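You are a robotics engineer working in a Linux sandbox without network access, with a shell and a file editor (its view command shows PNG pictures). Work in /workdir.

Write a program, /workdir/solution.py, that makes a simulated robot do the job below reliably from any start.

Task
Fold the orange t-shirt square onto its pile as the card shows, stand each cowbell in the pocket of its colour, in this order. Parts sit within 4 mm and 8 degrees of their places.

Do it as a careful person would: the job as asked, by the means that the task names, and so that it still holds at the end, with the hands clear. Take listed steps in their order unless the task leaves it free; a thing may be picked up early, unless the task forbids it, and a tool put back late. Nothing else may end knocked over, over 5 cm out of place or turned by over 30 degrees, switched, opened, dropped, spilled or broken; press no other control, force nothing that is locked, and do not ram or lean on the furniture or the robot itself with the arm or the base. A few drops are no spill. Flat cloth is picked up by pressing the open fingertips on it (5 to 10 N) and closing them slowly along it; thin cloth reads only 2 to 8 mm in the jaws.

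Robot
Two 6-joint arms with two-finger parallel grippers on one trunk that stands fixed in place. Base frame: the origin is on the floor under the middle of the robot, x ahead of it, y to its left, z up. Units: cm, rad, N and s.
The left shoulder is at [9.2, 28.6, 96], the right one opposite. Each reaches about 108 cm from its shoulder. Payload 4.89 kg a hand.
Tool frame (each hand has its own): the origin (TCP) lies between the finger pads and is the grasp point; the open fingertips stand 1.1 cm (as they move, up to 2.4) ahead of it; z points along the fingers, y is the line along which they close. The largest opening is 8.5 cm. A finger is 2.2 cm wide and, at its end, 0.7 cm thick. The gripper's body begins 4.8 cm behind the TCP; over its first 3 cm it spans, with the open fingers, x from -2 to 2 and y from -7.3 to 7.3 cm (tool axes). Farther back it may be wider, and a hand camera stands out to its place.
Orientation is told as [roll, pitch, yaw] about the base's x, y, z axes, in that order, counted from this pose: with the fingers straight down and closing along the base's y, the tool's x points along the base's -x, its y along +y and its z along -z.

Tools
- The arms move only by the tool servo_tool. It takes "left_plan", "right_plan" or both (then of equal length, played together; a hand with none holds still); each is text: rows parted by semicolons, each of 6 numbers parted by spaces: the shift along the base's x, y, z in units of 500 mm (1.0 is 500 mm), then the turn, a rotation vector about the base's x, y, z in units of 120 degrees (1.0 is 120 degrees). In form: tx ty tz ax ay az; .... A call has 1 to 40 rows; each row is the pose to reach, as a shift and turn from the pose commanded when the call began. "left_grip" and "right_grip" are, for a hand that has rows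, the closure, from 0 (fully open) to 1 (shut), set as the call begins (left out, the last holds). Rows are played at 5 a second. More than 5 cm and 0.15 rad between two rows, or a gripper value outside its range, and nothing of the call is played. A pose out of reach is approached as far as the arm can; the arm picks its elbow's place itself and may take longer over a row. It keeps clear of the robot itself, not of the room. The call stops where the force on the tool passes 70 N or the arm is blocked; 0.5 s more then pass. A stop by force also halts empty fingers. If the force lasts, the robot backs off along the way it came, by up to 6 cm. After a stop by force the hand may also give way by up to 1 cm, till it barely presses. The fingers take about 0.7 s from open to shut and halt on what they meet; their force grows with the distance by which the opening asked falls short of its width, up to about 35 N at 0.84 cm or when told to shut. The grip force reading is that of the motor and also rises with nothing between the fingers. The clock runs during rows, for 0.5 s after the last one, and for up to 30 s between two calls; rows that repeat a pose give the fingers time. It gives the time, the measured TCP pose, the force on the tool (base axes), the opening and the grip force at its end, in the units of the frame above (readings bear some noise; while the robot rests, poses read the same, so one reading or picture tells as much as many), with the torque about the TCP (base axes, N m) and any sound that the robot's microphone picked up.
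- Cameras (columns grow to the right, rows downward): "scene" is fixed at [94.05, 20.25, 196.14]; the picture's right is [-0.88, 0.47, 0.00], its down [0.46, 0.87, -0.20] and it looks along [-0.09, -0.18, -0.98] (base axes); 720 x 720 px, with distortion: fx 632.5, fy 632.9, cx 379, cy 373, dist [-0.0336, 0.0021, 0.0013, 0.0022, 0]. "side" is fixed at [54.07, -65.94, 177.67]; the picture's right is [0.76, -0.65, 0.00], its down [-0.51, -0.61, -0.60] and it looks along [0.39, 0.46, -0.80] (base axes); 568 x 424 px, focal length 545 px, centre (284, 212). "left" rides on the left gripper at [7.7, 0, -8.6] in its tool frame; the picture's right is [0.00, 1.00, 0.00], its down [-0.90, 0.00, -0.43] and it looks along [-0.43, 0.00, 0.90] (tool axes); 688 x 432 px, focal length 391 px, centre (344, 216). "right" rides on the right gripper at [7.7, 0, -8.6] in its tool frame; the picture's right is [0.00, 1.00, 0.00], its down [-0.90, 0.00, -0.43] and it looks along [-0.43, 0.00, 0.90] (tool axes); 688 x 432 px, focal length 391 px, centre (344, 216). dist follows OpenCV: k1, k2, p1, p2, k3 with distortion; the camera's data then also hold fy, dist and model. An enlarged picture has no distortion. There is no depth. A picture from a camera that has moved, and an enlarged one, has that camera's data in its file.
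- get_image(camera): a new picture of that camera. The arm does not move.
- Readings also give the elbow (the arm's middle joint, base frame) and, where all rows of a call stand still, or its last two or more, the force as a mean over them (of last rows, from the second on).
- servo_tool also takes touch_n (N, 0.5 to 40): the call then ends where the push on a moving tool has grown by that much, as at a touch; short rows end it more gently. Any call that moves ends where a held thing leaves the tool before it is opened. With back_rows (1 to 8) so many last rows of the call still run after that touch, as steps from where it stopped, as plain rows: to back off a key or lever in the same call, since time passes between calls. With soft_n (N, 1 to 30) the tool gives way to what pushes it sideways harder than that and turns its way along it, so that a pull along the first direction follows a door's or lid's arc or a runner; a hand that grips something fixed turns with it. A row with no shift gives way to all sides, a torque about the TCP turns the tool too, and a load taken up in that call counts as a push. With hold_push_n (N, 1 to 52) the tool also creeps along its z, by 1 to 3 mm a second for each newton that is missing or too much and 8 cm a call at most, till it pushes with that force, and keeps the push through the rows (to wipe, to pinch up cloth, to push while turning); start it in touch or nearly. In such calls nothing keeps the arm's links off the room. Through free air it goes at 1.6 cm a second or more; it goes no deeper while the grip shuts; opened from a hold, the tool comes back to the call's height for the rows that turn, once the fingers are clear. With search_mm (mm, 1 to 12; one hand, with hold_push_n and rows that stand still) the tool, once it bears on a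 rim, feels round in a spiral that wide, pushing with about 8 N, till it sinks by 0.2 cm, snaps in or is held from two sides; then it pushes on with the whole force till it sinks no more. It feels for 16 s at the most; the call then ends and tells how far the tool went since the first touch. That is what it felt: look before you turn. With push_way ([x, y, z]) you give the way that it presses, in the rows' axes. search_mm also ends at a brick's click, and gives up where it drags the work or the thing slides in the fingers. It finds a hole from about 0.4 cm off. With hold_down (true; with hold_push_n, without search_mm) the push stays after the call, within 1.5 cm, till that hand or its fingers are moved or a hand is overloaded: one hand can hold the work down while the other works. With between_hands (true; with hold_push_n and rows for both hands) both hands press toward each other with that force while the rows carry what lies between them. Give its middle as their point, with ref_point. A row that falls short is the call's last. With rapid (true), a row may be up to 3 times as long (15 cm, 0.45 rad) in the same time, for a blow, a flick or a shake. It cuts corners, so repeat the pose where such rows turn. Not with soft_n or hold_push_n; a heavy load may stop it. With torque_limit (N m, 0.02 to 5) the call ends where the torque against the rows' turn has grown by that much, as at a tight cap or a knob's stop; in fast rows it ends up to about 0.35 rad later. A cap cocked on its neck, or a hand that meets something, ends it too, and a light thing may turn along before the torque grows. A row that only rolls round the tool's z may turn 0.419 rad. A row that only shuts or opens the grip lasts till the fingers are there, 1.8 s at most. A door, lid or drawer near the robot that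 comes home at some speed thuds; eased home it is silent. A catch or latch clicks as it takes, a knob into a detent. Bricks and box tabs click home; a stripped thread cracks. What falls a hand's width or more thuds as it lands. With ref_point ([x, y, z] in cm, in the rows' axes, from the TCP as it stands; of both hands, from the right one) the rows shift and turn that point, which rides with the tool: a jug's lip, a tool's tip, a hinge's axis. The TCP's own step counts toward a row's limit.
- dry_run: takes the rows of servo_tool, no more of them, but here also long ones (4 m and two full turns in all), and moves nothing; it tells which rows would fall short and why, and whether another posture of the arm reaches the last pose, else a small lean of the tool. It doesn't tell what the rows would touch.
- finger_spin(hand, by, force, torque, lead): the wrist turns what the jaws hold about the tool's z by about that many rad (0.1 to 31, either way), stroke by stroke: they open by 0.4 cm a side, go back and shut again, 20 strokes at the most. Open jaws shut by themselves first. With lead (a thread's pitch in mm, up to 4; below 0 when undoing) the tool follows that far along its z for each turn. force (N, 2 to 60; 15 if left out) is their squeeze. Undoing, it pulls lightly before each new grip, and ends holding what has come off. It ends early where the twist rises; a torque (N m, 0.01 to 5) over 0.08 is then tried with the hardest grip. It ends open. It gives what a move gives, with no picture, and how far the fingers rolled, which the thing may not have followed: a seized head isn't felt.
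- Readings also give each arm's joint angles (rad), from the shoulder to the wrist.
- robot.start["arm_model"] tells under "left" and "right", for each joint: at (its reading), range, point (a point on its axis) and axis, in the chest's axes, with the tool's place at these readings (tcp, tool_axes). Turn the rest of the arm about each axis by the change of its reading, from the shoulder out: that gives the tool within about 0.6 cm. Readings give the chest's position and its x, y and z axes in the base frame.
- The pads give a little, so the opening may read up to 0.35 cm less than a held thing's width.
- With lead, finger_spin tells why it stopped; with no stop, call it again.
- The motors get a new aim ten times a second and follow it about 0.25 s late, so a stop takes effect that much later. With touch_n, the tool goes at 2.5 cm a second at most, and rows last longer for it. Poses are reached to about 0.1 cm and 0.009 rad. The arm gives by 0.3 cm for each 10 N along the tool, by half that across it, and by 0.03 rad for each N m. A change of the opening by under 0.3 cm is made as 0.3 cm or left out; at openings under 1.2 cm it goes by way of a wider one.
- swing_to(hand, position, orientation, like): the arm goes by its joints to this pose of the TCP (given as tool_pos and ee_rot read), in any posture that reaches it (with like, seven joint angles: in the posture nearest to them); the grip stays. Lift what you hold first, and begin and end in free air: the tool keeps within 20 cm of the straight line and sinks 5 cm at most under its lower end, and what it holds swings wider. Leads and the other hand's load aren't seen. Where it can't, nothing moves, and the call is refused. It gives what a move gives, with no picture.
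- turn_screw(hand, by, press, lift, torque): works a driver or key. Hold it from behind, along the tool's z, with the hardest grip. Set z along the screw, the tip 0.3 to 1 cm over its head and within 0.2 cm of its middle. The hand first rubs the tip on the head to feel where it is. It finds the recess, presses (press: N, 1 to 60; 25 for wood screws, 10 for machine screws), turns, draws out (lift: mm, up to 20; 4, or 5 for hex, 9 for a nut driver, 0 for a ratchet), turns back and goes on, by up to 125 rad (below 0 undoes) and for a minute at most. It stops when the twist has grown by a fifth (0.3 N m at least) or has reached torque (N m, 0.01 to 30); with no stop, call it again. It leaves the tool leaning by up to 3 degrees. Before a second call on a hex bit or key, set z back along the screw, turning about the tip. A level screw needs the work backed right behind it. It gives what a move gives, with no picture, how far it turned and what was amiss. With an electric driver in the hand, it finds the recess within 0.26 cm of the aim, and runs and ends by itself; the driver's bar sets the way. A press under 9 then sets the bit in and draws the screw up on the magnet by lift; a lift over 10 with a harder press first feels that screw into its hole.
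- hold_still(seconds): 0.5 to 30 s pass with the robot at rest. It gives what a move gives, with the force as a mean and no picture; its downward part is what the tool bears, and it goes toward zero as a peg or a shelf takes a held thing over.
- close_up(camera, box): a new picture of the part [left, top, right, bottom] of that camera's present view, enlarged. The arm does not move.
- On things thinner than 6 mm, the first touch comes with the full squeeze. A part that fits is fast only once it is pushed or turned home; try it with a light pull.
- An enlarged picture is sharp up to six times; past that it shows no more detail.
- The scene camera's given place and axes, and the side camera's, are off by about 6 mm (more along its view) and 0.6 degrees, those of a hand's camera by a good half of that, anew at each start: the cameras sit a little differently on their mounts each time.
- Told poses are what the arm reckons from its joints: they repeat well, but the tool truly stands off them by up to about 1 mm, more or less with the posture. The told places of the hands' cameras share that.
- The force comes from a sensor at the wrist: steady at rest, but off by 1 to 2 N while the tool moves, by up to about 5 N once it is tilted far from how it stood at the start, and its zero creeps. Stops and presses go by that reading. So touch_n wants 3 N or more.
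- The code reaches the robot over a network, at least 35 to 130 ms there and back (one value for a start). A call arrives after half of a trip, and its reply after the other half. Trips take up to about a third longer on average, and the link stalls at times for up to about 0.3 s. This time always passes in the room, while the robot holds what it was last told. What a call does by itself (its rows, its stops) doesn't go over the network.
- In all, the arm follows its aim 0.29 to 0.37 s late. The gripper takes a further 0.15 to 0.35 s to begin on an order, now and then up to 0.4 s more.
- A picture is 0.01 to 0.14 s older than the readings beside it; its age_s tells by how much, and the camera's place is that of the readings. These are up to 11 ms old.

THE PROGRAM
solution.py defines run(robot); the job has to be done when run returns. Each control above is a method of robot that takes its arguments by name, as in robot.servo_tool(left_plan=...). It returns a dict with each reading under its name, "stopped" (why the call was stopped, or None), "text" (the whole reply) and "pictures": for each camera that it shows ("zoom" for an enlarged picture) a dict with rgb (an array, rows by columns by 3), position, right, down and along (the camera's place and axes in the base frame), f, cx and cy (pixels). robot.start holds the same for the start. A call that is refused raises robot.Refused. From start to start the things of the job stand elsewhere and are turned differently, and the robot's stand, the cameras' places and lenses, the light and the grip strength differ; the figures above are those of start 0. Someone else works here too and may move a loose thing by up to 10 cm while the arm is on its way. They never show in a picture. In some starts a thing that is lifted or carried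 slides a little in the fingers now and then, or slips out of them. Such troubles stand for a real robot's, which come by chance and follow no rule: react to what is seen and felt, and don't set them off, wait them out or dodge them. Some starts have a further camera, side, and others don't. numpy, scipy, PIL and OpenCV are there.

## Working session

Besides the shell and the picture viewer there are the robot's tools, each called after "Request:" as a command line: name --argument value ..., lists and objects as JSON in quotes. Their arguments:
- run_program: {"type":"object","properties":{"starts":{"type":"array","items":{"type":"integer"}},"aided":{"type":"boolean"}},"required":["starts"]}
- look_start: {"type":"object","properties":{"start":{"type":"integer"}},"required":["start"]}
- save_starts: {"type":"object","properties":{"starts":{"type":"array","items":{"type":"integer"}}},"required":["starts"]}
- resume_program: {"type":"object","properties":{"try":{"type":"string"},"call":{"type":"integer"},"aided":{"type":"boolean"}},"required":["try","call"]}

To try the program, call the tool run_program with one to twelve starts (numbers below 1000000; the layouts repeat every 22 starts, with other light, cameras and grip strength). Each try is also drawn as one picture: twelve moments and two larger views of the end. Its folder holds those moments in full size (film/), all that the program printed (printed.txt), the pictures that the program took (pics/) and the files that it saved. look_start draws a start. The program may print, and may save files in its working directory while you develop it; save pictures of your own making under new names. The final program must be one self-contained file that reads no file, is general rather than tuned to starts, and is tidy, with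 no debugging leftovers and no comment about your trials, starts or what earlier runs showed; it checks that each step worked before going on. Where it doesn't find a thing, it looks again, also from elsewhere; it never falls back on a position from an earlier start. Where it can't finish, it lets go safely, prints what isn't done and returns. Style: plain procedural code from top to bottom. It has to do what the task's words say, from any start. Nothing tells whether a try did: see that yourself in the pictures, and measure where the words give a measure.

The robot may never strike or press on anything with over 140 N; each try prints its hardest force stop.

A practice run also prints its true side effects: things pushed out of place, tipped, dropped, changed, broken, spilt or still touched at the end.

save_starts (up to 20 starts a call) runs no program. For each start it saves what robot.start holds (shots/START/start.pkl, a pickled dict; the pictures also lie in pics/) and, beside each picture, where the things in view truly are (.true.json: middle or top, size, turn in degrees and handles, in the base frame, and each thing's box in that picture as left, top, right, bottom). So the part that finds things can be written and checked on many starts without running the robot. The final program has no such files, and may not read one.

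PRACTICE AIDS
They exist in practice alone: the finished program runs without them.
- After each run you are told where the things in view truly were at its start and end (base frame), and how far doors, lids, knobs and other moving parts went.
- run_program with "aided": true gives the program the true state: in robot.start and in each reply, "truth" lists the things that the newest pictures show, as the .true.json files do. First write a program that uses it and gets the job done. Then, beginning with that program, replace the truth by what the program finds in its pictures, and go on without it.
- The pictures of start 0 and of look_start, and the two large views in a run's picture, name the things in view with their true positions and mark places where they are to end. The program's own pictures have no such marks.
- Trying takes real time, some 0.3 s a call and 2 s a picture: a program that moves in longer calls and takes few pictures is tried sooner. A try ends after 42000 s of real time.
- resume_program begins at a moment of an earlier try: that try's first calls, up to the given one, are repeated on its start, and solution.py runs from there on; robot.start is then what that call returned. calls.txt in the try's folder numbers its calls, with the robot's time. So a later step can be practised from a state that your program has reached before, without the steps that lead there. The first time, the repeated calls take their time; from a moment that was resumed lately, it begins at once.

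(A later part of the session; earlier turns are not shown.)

View /workdir/tmp/a.jpg

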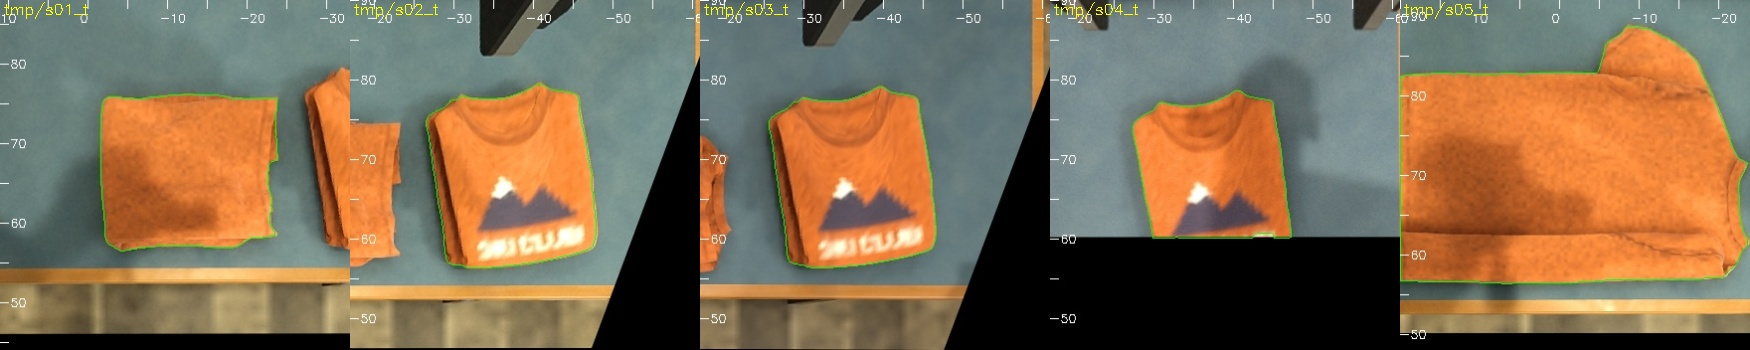

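Request:
run_program --starts '[533,555,577,599,621,643,665,687,709,731,753,775]' --aided true

```text
start 533: the program ran to its end; ended at 177 s after 100 calls; force stops 0; side effects: none; picture: runs/008_start533/film.png
truly, at the start (base frame, cm): orange t-shirt middle [74.5, -2.8, 77.5], its own corners (two of the hem, then the upper outer ends) [[69.9, -3.0, 74.3], [73.9, -4.0, 74.1], [78.4, -10.4, 74.1], [73.4, 7.6, 74.1]], the middle of its top edge [79.9, -1.9, 74.7], 21% lying open; prize board middle [63.3, 40.1, 75.2], turned 1.0 degrees; gold cowbell middle [55.4, 44.8, 76.9], turned 109.0 degrees; silver cowbell middle [75.2, 27.4, 76.9], turned 22.0 degrees; red cowbell middle [69.7, 12.4, 76.9], turned -128.0 degrees; green cowbell middle [56.0, 36.6, 76.9], turned 35.0 degrees; blue cowbell middle [82.1, 30.9, 76.9], turned -131.0 degrees; folded orange t-shirt middle [67.8, -37.6, 77.1], turned -81.0 degrees; folded orange t-shirt middle [68.9, -36.5, 75.0], turned -84.0 degrees
truly, at the end (base frame, cm): orange t-shirt middle [64.2, -31.2, 78.3], its own corners (two of the hem, then the upper outer ends) [[75.9, -33.1, 78.7], [73.5, -43.3, 81.1], [59.2, -25.9, 74.5], [57.7, -22.1, 77.6]], the middle of its top edge [64.8, -26.1, 74.2], 31% lying open; prize board middle [63.3, 40.1, 75.2], turned 1.0 degrees; gold cowbell middle [55.4, 44.8, 76.9], turned 109.0 degrees; silver cowbell middle [75.2, 27.4, 76.9], turned 22.0 degrees; red cowbell middle [91.0, 42.0, 76.9], turned -128.0 degrees; green cowbell middle [56.0, 36.6, 76.9], turned 35.0 degrees; blue cowbell middle [82.1, 30.9, 76.9], turned -131.0 degrees; folded orange t-shirt middle [67.8, -37.6, 77.1], turned -81.0 degrees; folded orange t-shirt middle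 [68.9, -36.5, 75.0], turned -84.0 degrees

start 555: the program ran to its end; ended at 219 s after 126 calls; force stops 0; side effects: none; picture: runs/008_start555/film.png
truly, at the start (base frame, cm): orange t-shirt middle [74.5, -2.8, 77.5], its own corners (two of the hem, then the upper outer ends) [[69.9, -3.0, 74.3], [73.9, -4.0, 74.1], [78.4, -10.4, 74.1], [73.4, 7.6, 74.1]], the middle of its top edge [79.9, -1.9, 74.7], 21% lying open; prize board middle [63.3, 40.1, 75.2], turned 1.0 degrees; gold cowbell middle [55.4, 44.8, 76.9], turned 109.0 degrees; silver cowbell middle [75.2, 27.4, 76.9], turned 22.0 degrees; red cowbell middle [69.7, 12.4, 76.9], turned -128.0 degrees; green cowbell middle [56.0, 36.6, 76.9], turned 35.0 degrees; blue cowbell middle [82.1, 30.9, 76.9], turned -131.0 degrees; folded orange t-shirt middle [67.8, -37.6, 77.1], turned -81.0 degrees; folded orange t-shirt middle [68.9, -36.5, 75.0], turned -84.0 degrees
truly, at the end (base frame, cm): orange t-shirt middle [68.6, -30.5, 77.6], its own corners (two of the hem, then the upper outer ends) [[67.5, -12.3, 75.6], [77.9, -12.6, 75.1], [64.3, -38.2, 80.0], [61.4, -39.9, 79.2]], the middle of its top edge [66.8, -48.7, 77.7], 45% lying open; prize board middle [63.3, 40.1, 75.2], turned 1.0 degrees; gold cowbell middle [55.4, 44.8, 76.9], turned 109.0 degrees; red cowbell middle [91.1, 42.0, 76.9], turned -128.0 degrees; green cowbell middle [56.0, 36.6, 76.9], turned 35.0 degrees; blue cowbell middle [82.1, 30.9, 76.9], turned -131.0 degrees; folded orange t-shirt middle [67.9, -38.1, 77.1], turned -80.0 degrees; folded orange t-shirt middle [69.0, -36.9, 75.0], turned -83.0 degrees

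start 577: the program ran to its end; ended at 206 s after 122 calls; force stops 0; side effects: none; picture: runs/008_start577/film.png
truly, at the start (base frame, cm): orange t-shirt middle [74.5, -2.8, 77.5], its own corners (two of the hem, then the upper outer ends) [[69.9, -3.0, 74.3], [73.9, -4.0, 74.1], [78.4, -10.4, 74.1], [73.4, 7.6, 74.1]], the middle of its top edge [79.9, -1.9, 74.7], 21% lying open; prize board middle [63.3, 40.1, 75.2], turned 1.0 degrees; gold cowbell middle [55.4, 44.8, 76.9], turned 109.0 degrees; silver cowbell middle [75.2, 27.4, 76.9], turned 22.0 degrees; red cowbell middle [69.7, 12.4, 76.9], turned -128.0 degrees; green cowbell middle [56.0, 36.6, 76.9], turned 35.0 degrees; blue cowbell middle [82.1, 30.9, 76.9], turned -131.0 degrees; folded orange t-shirt middle [67.8, -37.6, 77.1], turned -81.0 degrees
truly, at the end (base frame, cm): orange t-shirt middle [66.1, -33.8, 79.0], its own corners (two of the hem, then the upper outer ends) [[74.1, -24.0, 79.0], [79.7, -34.6, 79.7], [64.7, -31.4, 80.1], [56.9, -30.2, 75.8]], the middle of its top edge [72.5, -42.1, 79.3], 29% lying open; prize board middle [63.3, 40.1, 75.2], turned 1.0 degrees; gold cowbell middle [55.4, 44.8, 76.9], turned 109.0 degrees; red cowbell middle [91.0, 42.0, 76.9], turned -128.0 degrees; green cowbell middle [56.0, 36.6, 76.9], turned 35.0 degrees; folded orange t-shirt middle [68.1, -39.0, 77.1], turned -79.0 degrees; folded orange t-shirt middle [69.0, -36.8, 75.0], turned -84.0 degrees

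start 599: the program ran to its end; ended at 192 s after 120 calls; force stops 0; side effects: none; picture: runs/008_start599/film.png
truly, at the start (base frame, cm): orange t-shirt middle [74.5, -2.8, 77.5], its own corners (two of the hem, then the upper outer ends) [[69.9, -3.0, 74.3], [73.9, -4.0, 74.1], [78.4, -10.4, 74.1], [73.4, 7.6, 74.1]], the middle of its top edge [79.9, -1.9, 74.7], 21% lying open; prize board middle [63.3, 40.1, 75.2], turned 1.0 degrees; gold cowbell middle [55.4, 44.8, 76.9], turned 109.0 degrees; silver cowbell middle [75.2, 27.4, 76.9], turned 22.0 degrees; red cowbell middle [69.7, 12.4, 76.9], turned -128.0 degrees; green cowbell middle [56.0, 36.6, 76.9], turned 35.0 degrees; blue cowbell middle [82.1, 30.9, 76.9], turned -131.0 degrees
truly, at the end (base frame, cm): orange t-shirt middle [66.9, -26.4, 77.0], its own corners (two of the hem, then the upper outer ends) [[71.0, -10.2, 78.1], [75.6, -18.1, 76.4], [60.8, -36.0, 79.8], [58.0, -29.3, 78.5]], the middle of its top edge [66.9, -35.5, 78.3], 40% lying open; prize board middle [63.3, 40.1, 75.2], turned 1.0 degrees; silver cowbell middle [75.2, 27.4, 76.9], turned 22.0 degrees; red cowbell middle [91.0, 42.0, 76.9], turned -128.0 degrees; green cowbell middle [56.0, 36.6, 76.9], turned 35.0 degrees; blue cowbell middle [82.1, 30.9, 76.9], turned -131.0 degrees; folded orange t-shirt middle [68.1, -39.0, 77.1], turned -79.0 degrees; folded orange t-shirt middle [69.0, -36.9, 75.0], turned -83.0 degrees

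start 621: the program ran to its end; ended at 204 s after 118 calls; force stops 0; side effects: none; picture: runs/008_start621/film.png
truly, at the start (base frame, cm): orange t-shirt middle [74.5, -2.8, 77.5], its own corners (two of the hem, then the upper outer ends) [[69.9, -3.0, 74.3], [73.9, -4.0, 74.1], [78.4, -10.4, 74.1], [73.4, 7.6, 74.1]], the middle of its top edge [79.9, -1.9, 74.7], 21% lying open; prize board middle [63.3, 40.1, 75.2], turned 1.0 degrees; gold cowbell middle [55.4, 44.8, 76.9], turned 109.0 degrees; silver cowbell middle [75.2, 27.4, 76.9], turned 22.0 degrees; red cowbell middle [69.7, 12.4, 76.9], turned -128.0 degrees; green cowbell middle [56.0, 36.6, 76.9], turned 35.0 degrees; blue cowbell middle [82.1, 30.9, 76.9], turned -131.0 degrees; folded orange t-shirt middle [67.8, -37.6, 77.1], turned -81.0 degrees; folded orange t-shirt middle [68.9, -36.5, 75.0], turned -84.0 degrees
truly, at the end (base frame, cm): orange t-shirt middle [66.4, -28.8, 77.7], its own corners (two of the hem, then the upper outer ends) [[71.4, -14.9, 76.0], [75.9, -15.2, 75.1], [73.4, -28.7, 78.2], [58.5, -29.2, 74.4]], the middle of its top edge [70.1, -44.6, 78.3], 40% lying open; prize board middle [63.3, 40.1, 75.2], turned 1.0 degrees; gold cowbell middle [55.4, 44.8, 76.9], turned 109.0 degrees; silver cowbell middle [75.2, 27.4, 76.9], turned 22.0 degrees; red cowbell middle [91.0, 42.0, 76.9], turned -128.0 degrees; green cowbell middle [56.0, 36.6, 76.9], turned 35.0 degrees; blue cowbell middle [82.1, 30.9, 76.9], turned -131.0 degrees; folded orange t-shirt middle [67.8, -37.6, 77.1], turned -81.0 degrees; folded orange t-shirt middle [68.9, -36.5, 75.0], turned -84.0 degrees

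start 643: the program ran to its end; ended at 215 s after 128 calls; force stops 0; side effects: none; picture: runs/008_start643/film.png
truly, at the start (base frame, cm): orange t-shirt middle [74.5, -2.8, 77.5], its own corners (two of the hem, then the upper outer ends) [[69.9, -2.9, 74.3], [73.9, -4.0, 74.1], [78.4, -10.4, 74.1], [73.4, 7.6, 74.1]], the middle of its top edge [79.9, -1.9, 74.7], 21% lying open; prize board middle [63.3, 40.2, 75.2], turned 1.0 degrees; gold cowbell middle [55.4, 44.8, 76.9], turned 109.0 degrees; silver cowbell middle [75.2, 27.4, 76.9], turned 22.0 degrees; red cowbell middle [69.7, 12.4, 76.9], turned -128.0 degrees; green cowbell middle [56.0, 36.7, 76.9], turned 35.0 degrees; blue cowbell middle [82.1, 31.0, 76.9], turned -131.0 degrees
truly, at the end (base frame, cm): orange t-shirt middle [64.8, -31.9, 79.0], its own corners (two of the hem, then the upper outer ends) [[75.2, -30.7, 78.2], [76.0, -33.6, 79.1], [62.4, -27.5, 77.8], [63.6, -28.8, 81.7]], the middle of its top edge [69.9, -37.4, 83.1], 18% lying open; prize board middle [63.3, 40.2, 75.2], turned 1.0 degrees; gold cowbell middle [55.4, 44.8, 76.9], turned 109.0 degrees; silver cowbell middle [75.2, 27.4, 76.9], turned 22.0 degrees; red cowbell middle [91.0, 42.0, 76.9], turned -128.0 degrees; green cowbell middle [56.0, 36.7, 76.9], turned 35.0 degrees; blue cowbell middle [82.1, 31.0, 76.9], turned -131.0 degrees; folded orange t-shirt middle [68.8, -41.1, 77.1], turned -72.0 degrees; folded orange t-shirt middle [68.9, -37.6, 75.0], turned -79.0 degrees

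start 665: the program ran to its end; ended at 53 s after 24 calls; force stops 0; side effects: prize tee is still touched; picture: runs/008_start665/film.png
truly, at the start (base frame, cm): orange t-shirt middle [74.5, -2.8, 77.5], its own corners (two of the hem, then the upper outer ends) [[69.9, -3.0, 74.3], [73.9, -4.0, 74.1], [78.4, -10.4, 74.1], [73.4, 7.6, 74.1]], the middle of its top edge [79.9, -1.9, 74.7], 21% lying open; prize board middle [63.3, 40.1, 75.2], turned 1.0 degrees; gold cowbell middle [55.4, 44.8, 76.9], turned 109.0 degrees; silver cowbell middle [75.2, 27.4, 76.9], turned 22.0 degrees; red cowbell middle [69.7, 12.4, 76.9], turned -128.0 degrees; green cowbell middle [56.0, 36.6, 76.9], turned 35.0 degrees; blue cowbell middle [82.1, 30.9, 76.9], turned -131.0 degrees
truly, at the end (base frame, cm): orange t-shirt middle [76.2, -2.6, 74.7], its own corners (two of the hem, then the upper outer ends) [[60.1, 9.5, 74.2], [61.4, -19.3, 75.2], [80.1, -22.4, 75.8], [77.1, 20.3, 74.4]], the middle of its top edge [88.9, 0.3, 74.2], 65% lying open; prize board middle [63.3, 40.1, 75.2], turned 1.0 degrees; gold cowbell middle [55.4, 44.8, 76.9], turned 109.0 degrees; silver cowbell middle [75.2, 27.4, 76.9], turned 22.0 degrees; red cowbell middle [91.0, 42.0, 76.9], turned -128.0 degrees; green cowbell middle [56.0, 36.6, 76.9], turned 35.0 degrees; blue cowbell middle [82.1, 30.9, 76.9], turned -131.0 degrees

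start 687: the program ran to its end; ended at 179 s after 102 calls; force stops 0; side effects: none; picture: runs/008_start687/film.png
truly, at the start (base frame, cm): orange t-shirt middle [74.5, -2.8, 77.5], its own corners (two of the hem, then the upper outer ends) [[69.9, -3.0, 74.3], [73.9, -4.0, 74.1], [78.4, -10.4, 74.1], [73.4, 7.6, 74.1]], the middle of its top edge [79.9, -1.9, 74.7], 21% lying open; prize board middle [63.3, 40.1, 75.2], turned 1.0 degrees; gold cowbell middle [55.4, 44.8, 76.9], turned 109.0 degrees; silver cowbell middle [75.2, 27.4, 76.9], turned 22.0 degrees; red cowbell middle [69.7, 12.4, 76.9], turned -128.0 degrees; green cowbell middle [56.0, 36.6, 76.9], turned 35.0 degrees; blue cowbell middle [82.1, 30.9, 76.9], turned -131.0 degrees; folded orange t-shirt middle [67.8, -37.6, 77.1], turned -81.0 degrees; folded orange t-shirt middle [68.9, -36.5, 75.0], turned -84.0 degrees
truly, at the end (base frame, cm): orange t-shirt middle [66.0, -36.1, 79.5], its own corners (two of the hem, then the upper outer ends) [[79.3, -31.6, 80.3], [75.8, -40.7, 79.2], [63.3, -32.6, 79.8], [61.0, -28.6, 77.1]], the middle of its top edge [67.7, -45.1, 80.3], 28% lying open; prize board middle [63.3, 40.1, 75.2], turned 1.0 degrees; gold cowbell middle [55.4, 44.8, 76.9], turned 109.0 degrees; silver cowbell middle [75.2, 27.4, 76.9], turned 22.0 degrees; red cowbell middle [91.0, 42.0, 76.9], turned -128.0 degrees; green cowbell middle [56.0, 36.6, 76.9], turned 35.0 degrees; blue cowbell middle [82.1, 30.9, 76.9], turned -131.0 degrees; folded orange t-shirt middle [67.8, -37.8, 77.1], turned -82.0 degrees; folded orange t-shirt middle [68.9, -36.6, 75.0], turned -84.0 degrees

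start 709: the program ran to its end; ended at 209 s after 121 calls; force stops 0; side effects: none; picture: runs/008_start709/film.png
truly, at the start (base frame, cm): orange t-shirt middle [74.5, -2.8, 77.5], its own corners (two of the hem, then the upper outer ends) [[69.9, -3.0, 74.3], [73.9, -4.0, 74.1], [78.4, -10.4, 74.1], [73.4, 7.6, 74.1]], the middle of its top edge [79.9, -1.9, 74.7], 21% lying open; prize board middle [63.3, 40.1, 75.2], turned 1.0 degrees; gold cowbell middle [55.4, 44.8, 76.9], turned 109.0 degrees; silver cowbell middle [75.2, 27.4, 76.9], turned 22.0 degrees; red cowbell middle [69.7, 12.4, 76.9], turned -128.0 degrees; green cowbell middle [56.0, 36.6, 76.9], turned 35.0 degrees; blue cowbell middle [82.1, 30.9, 76.9], turned -131.0 degrees; folded orange t-shirt middle [67.8, -37.6, 77.1], turned -81.0 degrees; folded orange t-shirt middle [68.9, -36.5, 75.0], turned -84.0 degrees
truly, at the end (base frame, cm): orange t-shirt middle [64.8, -34.3, 79.6], its own corners (two of the hem, then the upper outer ends) [[74.7, -33.1, 79.2], [71.9, -38.8, 79.1], [64.4, -33.6, 80.1], [65.8, -30.8, 82.0]], the middle of its top edge [74.1, -36.4, 80.4], 21% lying open; prize board middle [63.3, 40.1, 75.2], turned 1.0 degrees; silver cowbell middle [75.2, 27.4, 76.9], turned 22.0 degrees; red cowbell middle [91.0, 42.0, 76.9], turned -128.0 degrees; blue cowbell middle [82.1, 30.9, 76.9], turned -131.0 degrees; folded orange t-shirt middle [68.5, -39.7, 77.1], turned -76.0 degrees; folded orange t-shirt middle [69.1, -37.1, 75.0], turned -83.0 degrees

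start 731: the program ran to its end; ended at 204 s after 127 calls; force stops 0; side effects: none; picture: runs/008_start731/film.png
truly, at the start (base frame, cm): orange t-shirt middle [74.5, -2.8, 77.5], its own corners (two of the hem, then the upper outer ends) [[69.9, -3.0, 74.3], [73.9, -4.0, 74.1], [78.4, -10.4, 74.1], [73.4, 7.6, 74.1]], the middle of its top edge [79.9, -1.9, 74.7], 21% lying open; prize board middle [63.3, 40.1, 75.2], turned 1.0 degrees; gold cowbell middle [55.4, 44.8, 76.9], turned 109.0 degrees; silver cowbell middle [75.2, 27.4, 76.9], turned 22.0 degrees; red cowbell middle [69.7, 12.4, 76.9], turned -128.0 degrees; green cowbell middle [56.0, 36.6, 76.9], turned 35.0 degrees; blue cowbell middle [82.1, 30.9, 76.9], turned -131.0 degrees
truly, at the end (base frame, cm): orange t-shirt middle [64.5, -36.7, 78.6], its own corners (two of the hem, then the upper outer ends) [[71.8, -27.0, 78.8], [76.0, -31.1, 79.7], [62.2, -32.3, 78.7], [54.0, -39.9, 78.5]], the middle of its top edge [69.9, -45.8, 78.9], 33% lying open; prize board middle [63.3, 40.1, 75.2], turned 1.0 degrees; gold cowbell middle [55.4, 44.8, 76.9], turned 109.0 degrees; silver cowbell middle [75.2, 27.4, 76.9], turned 22.0 degrees; red cowbell middle [91.0, 42.0, 76.9], turned -128.0 degrees; blue cowbell middle [82.1, 30.9, 76.9], turned -131.0 degrees; folded orange t-shirt middle [69.9, -42.8, 77.1], turned -57.0 degrees; folded orange t-shirt middle [68.9, -37.2, 75.0], turned -81.0 degrees

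start 753: the program ran to its end; ended at 199 s after 120 calls; force stops 0; side effects: none; picture: runs/008_start753/film.png
truly, at the start (base frame, cm): orange t-shirt middle [74.5, -2.8, 77.5], its own corners (two of the hem, then the upper outer ends) [[69.9, -3.0, 74.3], [73.9, -4.0, 74.1], [78.4, -10.4, 74.1], [73.4, 7.6, 74.1]], the middle of its top edge [79.9, -1.9, 74.7], 21% lying open; prize board middle [63.3, 40.1, 75.2], turned 1.0 degrees; gold cowbell middle [55.4, 44.8, 76.9], turned 109.0 degrees; silver cowbell middle [75.2, 27.4, 76.9], turned 22.0 degrees; red cowbell middle [69.7, 12.4, 76.9], turned -128.0 degrees; green cowbell middle [56.0, 36.6, 76.9], turned 35.0 degrees; blue cowbell middle [82.1, 30.9, 76.9], turned -131.0 degrees
truly, at the end (base frame, cm): orange t-shirt middle [65.4, -35.0, 78.9], its own corners (two of the hem, then the upper outer ends) [[73.1, -28.9, 79.3], [71.1, -37.5, 78.9], [64.7, -32.3, 78.9], [66.4, -28.8, 78.9]], the middle of its top edge [75.4, -34.3, 79.2], 24% lying open; prize board middle [63.3, 40.1, 75.2], turned 1.0 degrees; red cowbell middle [87.6, 17.2, 75.1], turned 156.0 degrees; green cowbell middle [56.0, 36.6, 76.9], turned 35.0 degrees; blue cowbell middle [82.1, 30.9, 76.9], turned -131.0 degrees; folded orange t-shirt middle [68.2, -40.1, 77.1], turned -77.0 degrees; folded orange t-shirt middle [69.0, -37.4, 75.0], turned -82.0 degrees

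start 775: the program ran to its end; ended at 213 s after 122 calls; force stops 0; side effects: none; picture: runs/008_start775/film.png
truly, at the start (base frame, cm): orange t-shirt middle [74.5, -2.8, 77.5], its own corners (two of the hem, then the upper outer ends) [[69.9, -3.0, 74.3], [73.9, -4.0, 74.1], [78.4, -10.4, 74.1], [73.4, 7.6, 74.1]], the middle of its top edge [79.9, -1.9, 74.7], 21% lying open; prize board middle [63.3, 40.1, 75.2], turned 1.0 degrees; gold cowbell middle [55.4, 44.8, 76.9], turned 109.0 degrees; silver cowbell middle [75.2, 27.4, 76.9], turned 22.0 degrees; red cowbell middle [69.7, 12.4, 76.9], turned -128.0 degrees; green cowbell middle [56.0, 36.6, 76.9], turned 35.0 degrees; blue cowbell middle [82.1, 30.9, 76.9], turned -131.0 degrees
truly, at the end (base frame, cm): orange t-shirt middle [64.3, -33.3, 78.9], its own corners (two of the hem, then the upper outer ends) [[74.2, -29.4, 79.3], [74.7, -33.0, 79.9], [63.1, -31.4, 78.5], [63.8, -27.7, 79.1]], the middle of its top edge [73.3, -32.7, 80.9], 21% lying open; prize board middle [63.3, 40.1, 75.2], turned 1.0 degrees; gold cowbell middle [55.4, 44.8, 76.9], turned 109.0 degrees; red cowbell middle [91.0, 42.1, 76.9], turned -128.0 degrees; green cowbell middle [56.0, 36.6, 76.9], turned 35.0 degrees; folded orange t-shirt middle [68.5, -39.9, 77.1], turned -77.0 degrees; folded orange t-shirt middle [69.1, -37.3, 75.0], turned -82.0 degrees
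```

```bash
cd /workdir; ls; ls runs
```

```text
aud.sh
dev_util.py
exp
lg.py
mock.py
mont.py
pics
runs
shots
solution.py
start0
tmp
003_start0
004_start27
004_start29
004_start5
004_start6
004_start7
005_start116
005_start138
005_start28
005_start50
005_start6
005_start72
005_start94
006_start115
006_start137
006_start159
006_start27
006_start49
006_start5
006_start71
006_start93
007_start269
007_start291
007_start313
007_start335
007_start357
007_start379
007_start401
007_start423
007_start445
007_start467
007_start489
007_start511
008_start533
008_start555
008_start577
008_start599
008_start621
008_start643
008_start665
008_start687
008_start709
008_start731
008_start753
008_start775
```

```bash
cd /workdir; cat exp/lib0.py exp/kin.py exp/common.py exp/vis.py
```

```text
import time, json, pickle
import numpy as np, cv2
from scipy.spatial.transform import Rotation as Rot
R0=np.diag([-1.,1.,-1.])
S={}
def rot_of(r,h): return Rot.from_euler('xyz',r[h+'_ee_rot']).as_matrix()@R0
def ori(yaw=0,tilt=0,toward=0):
    ax=np.array([np.sin(np.radians(toward)),-np.cos(np.radians(toward)),0])
    return Rot.from_rotvec(ax*np.radians(tilt)).as_matrix()@Rot.from_euler('z',yaw,degrees=True).as_matrix()@R0
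import os
LOG=open('log.txt','a')
def print(*a,**k):
    LOG.write(' '.join(str(x) for x in a)+'\n'); LOG.flush()
def note(r,tag=''):
    S['r']=r
    if r.get('truth'): S['truth']=r['truth']
    print(f"{tag} t={r.get('time')} real={time.time()-S['t0']:.0f} stop={str(r.get('stopped'))[:40]} {[l[:150] for l in r['text'].splitlines() if 'reach' in l or 'clear' in l or 'short' in l or 'sound' in l]}",*[f"{h[0]} {r[h+'_tool_pos']} F{r[h+'_contact_force']} w{r[h+'_gripper_width']} g{r[h+'_finger_force']}" for h in('left','right') if h+'_tool_pos' in r],flush=True)
    return r
def init(robot):
    S['robot']=robot; S['t0']=time.time(); r=robot.start; note(r,'start'); sync()
def sync(hs=('left','right')):
    for h in hs: S[h]=(np.array(S['r'][h+'_tool_pos']),rot_of(S['r'],h))
def rows(h,poses):
    p0,Ra=S[h]
    return '; '.join(' '.join('%.5f'%v for v in [*((p-p0)/50),*(Rot.from_matrix(R@Ra.T).as_rotvec()/np.radians(120))]) for p,R in poses)
def play(plans,tag='',**kw):
    n=len(next(iter(plans.values())))
    for i in range(0,n,40):
        a={h+'_plan':rows(h,P[i:i+40]) for h,P in plans.items()}
        r=note(S['robot'].servo_tool(**a,**kw),tag)
        if r['stopped'] or 'out of reach' in r['text']:
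            sync(list(plans)); return r
        for h,P in plans.items(): S[h]=P[min(i+40,n)-1]
    return r
def line(a,b,n):
    rv=Rot.from_matrix(b[1]@a[1].T).as_rotvec()
    return [(a[0]+(b[0]-a[0])*k/n,Rot.from_rotvec(rv*k/n).as_matrix()@a[1]) for k in range(1,n+1)]
def move(step=4.5,n=1,hold=0,tag='',left=None,right=None,**kw):
    G={}
    for h,g in (('left',left),('right',right)):
        if g is None: continue
        if not isinstance(g,tuple): g=(g,S[h][1])
        G[h]=(np.array(g[0],float),g[1])
        n=max(n,int(np.ceil(np.linalg.norm(G[h][0]-S[h][0])/step)),int(np.ceil(Rot.from_matrix(G[h][1]@S[h][1].T).magnitude()/0.14)))
    return play({h:line(S[h],g,n)+[g]*hold for h,g in G.items()},tag,**kw)
def grip(h,g,n=4,**kw): return play({h:[S[h]]*n},'grip',**{h+'_grip':g},**kw)
def pic(c):
    r=S['robot'].get_image(camera=c)
    if r.get('truth'): S['truth']=r['truth']
    return r['pictures'][c]
def things():
    t=S['truth']
    if isinstance(t,dict): t=t['things']
    return {x['name']:x for x in t}

def ahead(w): return 2.4-(5.67-np.sqrt(32.5-(w/2-0.6)**2))
def heapframe():
    oc=np.array(things()['orange t-shirt']['own_corners'])[:,:2]
    a,b=np.array([88.3,-21.7]),np.array([87.4,-3.0])
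    th=np.arctan2(*(oc[3]-oc[2])[::-1])-np.arctan2(*(b-a)[::-1])
    M=np.array([[np.cos(th),-np.sin(th)],[np.sin(th),np.cos(th)]])
    return (lambda p: M@(np.array(p)-a)+oc[2]), np.degrees(th)
def sh():
    t=things().get('orange t-shirt'); print('   SHIRT',{k:t[k] for k in('centre','own_corners','neck','lies_open','top_z')} if t else None)
def at(xy,z,R,w=0): return (np.array([xy[0],xy[1],z])-R[:,2]*ahead(w),R)
def zoom(c,P,half):
    cam=S['robot'].start['pictures'].get(c) or pic(c); q=np.array(P)-cam['position']; d=q@cam['along']
    u=cam['cx']+cam['f']*(q@cam['right'])/d; v=cam['cy']+cam['f']*(q@cam['down'])/d; h=half*cam['f']/d
    H,W=cam['rgb'].shape[:2]
    try:
        r=S['robot'].close_up(camera=c,box=[int(max(0,u-h)),int(max(0,v-h)),int(min(W,u+h)),int(min(H,v+h))])
        if r.get('truth'): S['truth']=r['truth']
        return r['pictures']['zoom']
    except Exception as e: print('zoom',e)
def project(cam,P):
    P=np.asarray(P,float); q=P-np.asarray(cam['position'])
    z=q@np.asarray(cam['along']); z=np.where(z>1e-3,z,np.nan)
    x=q@np.asarray(cam['right'])/z; y=q@np.asarray(cam['down'])/z
    if cam.get('dist') is not None:
        k1,k2,p1,p2,k3=cam['dist']; r2=x*x+y*y; g=1+k1*r2+k2*r2*r2+k3*r2**3
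        x,y=x*g+2*p1*x*y+p2*(r2+2*x*x),y*g+p1*(r2+2*y*y)+2*p2*x*y
    return np.stack([cam['f']*x+cam['cx'],cam.get('fy',cam['f'])*y+cam['cy']],-1)
def ortho(cam,z,x0,x1,y0,y1,res):
    xs=x1-(np.arange(int((x1-x0)*res))+.5)/res; ys=y1-(np.arange(int((y1-y0)*res))+.5)/res
    X,Y=np.meshgrid(xs,ys,indexing='ij')
    uv=np.nan_to_num(project(cam,np.stack([X,Y,np.full_like(X,z)],-1)),nan=-10).astype(np.float32)-0.5
    return cv2.remap(cam['rgb'],uv[...,0],uv[...,1],cv2.INTER_LINEAR)
def snap(name,c=(76,-12),half=32,z=74.3):
    cam=zoom('scene',[c[0],c[1],z],half*1.2); res=10
    o=ortho(cam,z,c[0]-half,c[0]+half,c[1]-half,c[1]+half,res)
    t=things().get('orange t-shirt')
    for k,q in enumerate(t['own_corners']+[t['neck']] if t else []):
        cv2.circle(o,(int((c[1]+half-q[1])*res),int((c[0]+half-q[0])*res)),3,(0,255,0),-1)
    for g in range(-200,200,10):
        u=int((c[1]+half-g)*res); v=int((c[0]+half-g)*res)
        cv2.line(o,(u,0),(u,8),(255,255,255),1); cv2.line(o,(0,v),(8,v),(255,255,255),1)
        cv2.putText(o,str(g),(u-8,22),0,0.4,(255,255,255),1); cv2.putText(o,str(g),(10,v+4),0,0.4,(255,255,255),1)
    S['n']=S.get('n',0)+1
    cv2.imwrite('s%02d_%s.jpg'%(S['n'],name),o[...,::-1]); sh()
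def which(): return int(os.getcwd().split('start')[-1].split('_')[0])
def path(tag='',step=4.5,hold=0,grips={},**W):
    """W: hand -> list of poses, same length"""
    kw={k:v for k,v in W.items() if k not in('left','right')}; W={h:v for h,v in W.items() if h in('left','right')}
    out={h:[] for h in W}; cur={h:S[h] for h in W}
    for i in range(len(next(iter(W.values())))):
        n=1
        for h in W:
            g=W[h][i]; n=max(n,int(np.ceil(np.linalg.norm(g[0]-cur[h][0])/step)),int(np.ceil(Rot.from_matrix(g[1]@cur[h][1].T).magnitude()/0.14)))
        for h in W: out[h]+=line(cur[h],W[h][i],n); cur[h]=W[h][i]
    for h in W: out[h]+=[cur[h]]*hold
    return play(out,tag,**kw)
BASE={'left':np.array([6.,42,96]),'right':np.array([6.,-42,96])}
SIDE={'left':1.,'right':-1.}
UP=np.array([0,0,1.])
def arm(h,p,R):
    s=SIDE[h]; z=R[:,2]; W=p-24.2*z; d=W-BASE[h]; rho=np.hypot(d[0],d[1])
    phi=np.arctan2(d[1],d[0])+s*np.arcsin(min(1,13.4/rho))
    u=np.array([np.cos(phi),np.sin(phi),0]); v=np.array([-u[1],u[0],0])
    a=np.cross(z,v); sn=np.linalg.norm(a); a/=sn
    W2=W-10*a; e=W2-BASE[h]; eu,ez=e@u,e[2]; D=np.hypot(eu,ez)
    c=np.clip((42.5**2+D*D-39.2**2)/(2*42.5*D),-1,1); el=np.arctan2(ez,eu)+np.arccos(c)
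    E=BASE[h]+42.5*(np.cos(el)*u+np.sin(el)*UP)
    q6=np.arctan2(-R[:,1]@a,-R[:,0]@a)
    W1=W2+s*12.7*v
    return dict(spare=81.65-D,q6=q6,sn=sn,W=W,W2=W2,W1=W1,E=E-s*.7*v,Eu=E-s*13.8*v,Sh=BASE[h]-s*13.8*v,phi=phi,v=v,a=a)
def capsules(h,p,R,w=0):
    k=arm(h,p,R); z=R[:,2]; cam=p+R@[7.7,0,-9.5]; y=R[:,1]*(w/2+.5)
    return k,[(k['Sh'],k['Eu'],5.8),(k['Eu'],k['E'],6),(k['E'],k['W1'],4.3),(k['W1'],k['W2'],4.6),(k['W2'],k['W'],4.6),(k['W']-5*z,p-13*z,4.4),(p-13*z,p-8*z,4.4),(p-5*z-y,p-5*z+y,2.4),(p-2*z,p+1.2*z,1.2),(cam,cam,2.8)]
def segd(a,b,c,d):
    t=np.linspace(0,1,12)[:,None]; P=a+(b-a)*t; e=d-c; u=np.clip((P-c)@e/max(e@e,1e-9),0,1)[:,None]
    return np.linalg.norm(P-c-u*e,axis=1).min()
def clear(l,r):
    A=capsules('left',*l)[1]; B=capsules('right',*r)[1]
    return min(segd(a,b,c,d)-ra-rb for a,b,ra in A for c,d,rb in B)
def audit(plans):
    n=len(next(iter(plans.values()))); P={h:plans.get(h,[S[h]]*n) for h in SIDE}; out=''
    for h in plans:
        K=[capsules(h,*q) for q in P[h]]
        out+=' %s: spare %.1f q6 %.1f..%.1f sn %.2f low %.1f'%(h[0],min(k['spare'] for k,c in K),min(k['q6'] for k,c in K),max(k['q6'] for k,c in K),min(k['sn'] for k,c in K),min(min(a[2],b[2])-r for k,c in K for a,b,r in c[:8]+c[9:])-74)
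    return out+' clear %.1f'%min(clear(l,r) for l,r in zip(P['left'],P['right']))
_play=play
def play(plans,tag='',**kw):
    if os.environ.get('MOCK'): print('  AUDIT',tag,len(next(iter(plans.values()))),audit(plans))
    return _play(plans,tag,**kw)
MOCK=os.environ.get('MOCK')
def tip(h): return S[h][0]+S[h][1][:,2]*2.4
def pair(x,z,half,y0,fwd,inw=15):
    Rf=ori(0,fwd,0)@R0.T
    return at((x,y0+half),z,Rf@ori(-90,inw,-90)),at((x,y0-half),z,Rf@ori(90,inw,90))
def go(L,tag,**kw): return path(tag,left=[a for a,b in L],right=[b for a,b in L],**kw)
def G(w): return float(np.clip(1-w/8.5,0,1))
def back(h,d,up=0): return (S[h][0]-S[h][1][:,2]*d+UP*up,S[h][1])
def yawof(h): y=S[h][1][:,1]; return np.degrees(np.arctan2(-y[0],y[1]))
def away(**kw):
    path('away',left=[back('left',4,2),back('left',4,8),(np.array([46,45,103.]),ori(yawof('left')))],right=[back('right',4,2),back('right',4,8),(np.array([46,-50,103.]),ori(yawof('right')))],**kw)
def release(w=3.0,hands=('left','right')):
    play({h:[(S[h][0]+UP*0.06*(i+1),S[h][1]) for i in range(3)] for h in hands},'open',**{h+'_grip':G(w) for h in hands})
def pinch(w,z=None,press=0.0,**A):
    """A: hand -> (xy,R)"""
    z=z or {}; Z=lambda h:z.get(h,74.2)
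    path('over',**{h:[at(p,Z(h)+9,R,w)] for h,(p,R) in A.items()},**{h+'_grip':G(w) for h in A})
    path('down',step=3,hold=1,**{h:[at(p,Z(h)+1.5,R,w),at(p,Z(h)-0.1-press,R,w)] for h,(p,R) in A.items()})
    for h in A: pic(h)
    move(n=4,tag='shut',**{h:at(p,Z(h)-0.15-press,R) for h,(p,R) in A.items()},**{h+'_grip':1 for h in A})
    for h in A: pic(h)
def shift_bell(name,to):
    b=things()[name+' cowbell']; c=b['centre']; yaw=(b['yaw']+90)%180-90; R=ori(yaw)
    path('bell',left=[(np.array([c[0],c[1],92]),R),(np.array([c[0],c[1],77.3]),R)],left_grip=G(5.5),hold=1)
    grip('left',1,1)
    path('bell',left=[(np.array([c[0],c[1],88]),R),(np.array([*to,88]),R),(np.array([*to,79]),R),(np.array([*to,77.3]),R)],hold=1)
    grip('left',G(5),1); move(left=[*to,95])
def oc():
    t=things()['orange t-shirt']; return np.array(t['own_corners'])[:,:2],np.array(t['neck'])[:2]
def stage1(y0,xe):
    F,th=heapframe(); pl,pr=F((85.3,-4.2)),F((89.6,-23.4))
    move(left=at(pl+[0,3],92,ori(th-90,15,th-90),5),right=at(pr-[0,3],92,ori(th+52,15,th+52),5))
    pinch(5.0,dict(left=74.35,right=74.4),left=(pl,ori(th-90,15,th-90)),right=(pr,ori(th+52,15,th+52)))
    a=(np.array([pl[0],pl[1]+1,95.]),S['left'][1]); b=(np.array([pr[0],pr[1]-1,95.]),S['right'][1]); h0=22
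    go([(a,b),pair(62,108,h0,y0,0,25),pair(xe-6,106,h0,y0,0),pair(xe-5,98,h0,y0,0),pair(xe+12,90,h0,y0,0),pair(xe+29,85,h0,y0,20),pair(xe+29,82,h0-1,y0,25),pair(xe+22,75,h0-2,y0,25)],'lay1',step=4.2)
    release(3.5); away(); snap('lay1',(70,y0))
def orange(rgb):
    f=cv2.GaussianBlur(rgb,(0,0),1).astype(float)+1; g=f[...,1]/f[...,0]; b=f[...,2]/f[...,0]
    m=(g<.62)&(g>.3)&(b<.45)&(f[...,0]>40)
    return m
def sil(cam,c,z=74.4,half=34,name=None,res=8,cut=None):
    if MOCK and name in("pile","top","patted"): return np.array([[0,0],[1,1],[0,1.]])
    o=ortho(cam,z,c[0]-half,c[0]+half,c[1]-half,c[1]+half,res)
    f=cv2.GaussianBlur(o,(0,0),1).astype(float)+1; g=f[...,1]/f[...,0]; b=f[...,2]/f[...,0]
    m=(g<.76)&(g>.25)&(b<.62)&(f[...,0]>30)
    m[max(0,int((c[0]+half-54.9)*res)):]=False
    m=cv2.morphologyEx(m.astype(np.uint8),cv2.MORPH_OPEN,np.ones((3,3)))
    dark=(f.mean(2)<110)&(f[...,2]>f[...,1]*1.02)&(f[...,0]>f[...,1]*.93)|(f.min(2)>170); m|=dark&(cv2.dilate(m,np.ones((13,13)))>0)&(cv2.morphologyEx(m,cv2.MORPH_CLOSE,np.ones((25,25)))>0)
    m=cv2.morphologyEx(m.astype(np.uint8),cv2.MORPH_CLOSE,np.ones((3,3)))
    m=cv2.morphologyEx(m,cv2.MORPH_OPEN,np.ones((5,5)))
    cs=cv2.findContours(m,cv2.RETR_EXTERNAL,cv2.CHAIN_APPROX_NONE)[0]
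    cs=[k for k in cs if cv2.contourArea(k)>100*res*res]
    k=max(cs,key=lambda k:cv2.pointPolygonTest(k,(half*res*1.,half*res*1.),True))
    P=np.stack([c[0]+half-(k[:,0,1]+.5)/res,c[1]+half-(k[:,0,0]+.5)/res],1)
    if name:
        o=o.copy(); cv2.drawContours(o,[k],-1,(0,255,0),1)
        for gg in range(-200,200,5):
            u=int((c[1]+half-gg)*res); v=int((c[0]+half-gg)*res)
            cv2.line(o,(u,0),(u,8),(255,255,255),1); cv2.line(o,(0,v),(8,v),(255,255,255),1)
            if gg%10==0: cv2.putText(o,str(gg),(u-8,22),0,0.4,(255,255,255),1); cv2.putText(o,str(gg),(10,v+4),0,0.4,(255,255,255),1)
        S['n']=S.get('n',0)+1; cv2.imwrite('s%02d_%s.jpg'%(S['n'],name),o[...,::-1])
    return P
def lean(R,tipp,h,margin=1.2,w=0):
    d=np.array([*(np.array(tipp[:2])-BASE[h][:2]),0]); d/=np.linalg.norm(d); ax=np.cross(d,UP)
    for a in range(0,80,2):
        Q=Rot.from_rotvec(ax*np.radians(a)).as_matrix()@R; p=np.array(tipp)-Q[:,2]*ahead(w)
        if arm(h,p,Q)['spare']>margin: break
    return p,Q
_path=path
def path(tag='',**kw):
    for h in('left','right'):
        if h in kw: kw[h]=[q if arm(h,*q)['spare']>1.2 else lean(q[1],q[0]+q[1][:,2]*2.4,h) for q in kw[h]]
    return _path(tag,**kw)
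```

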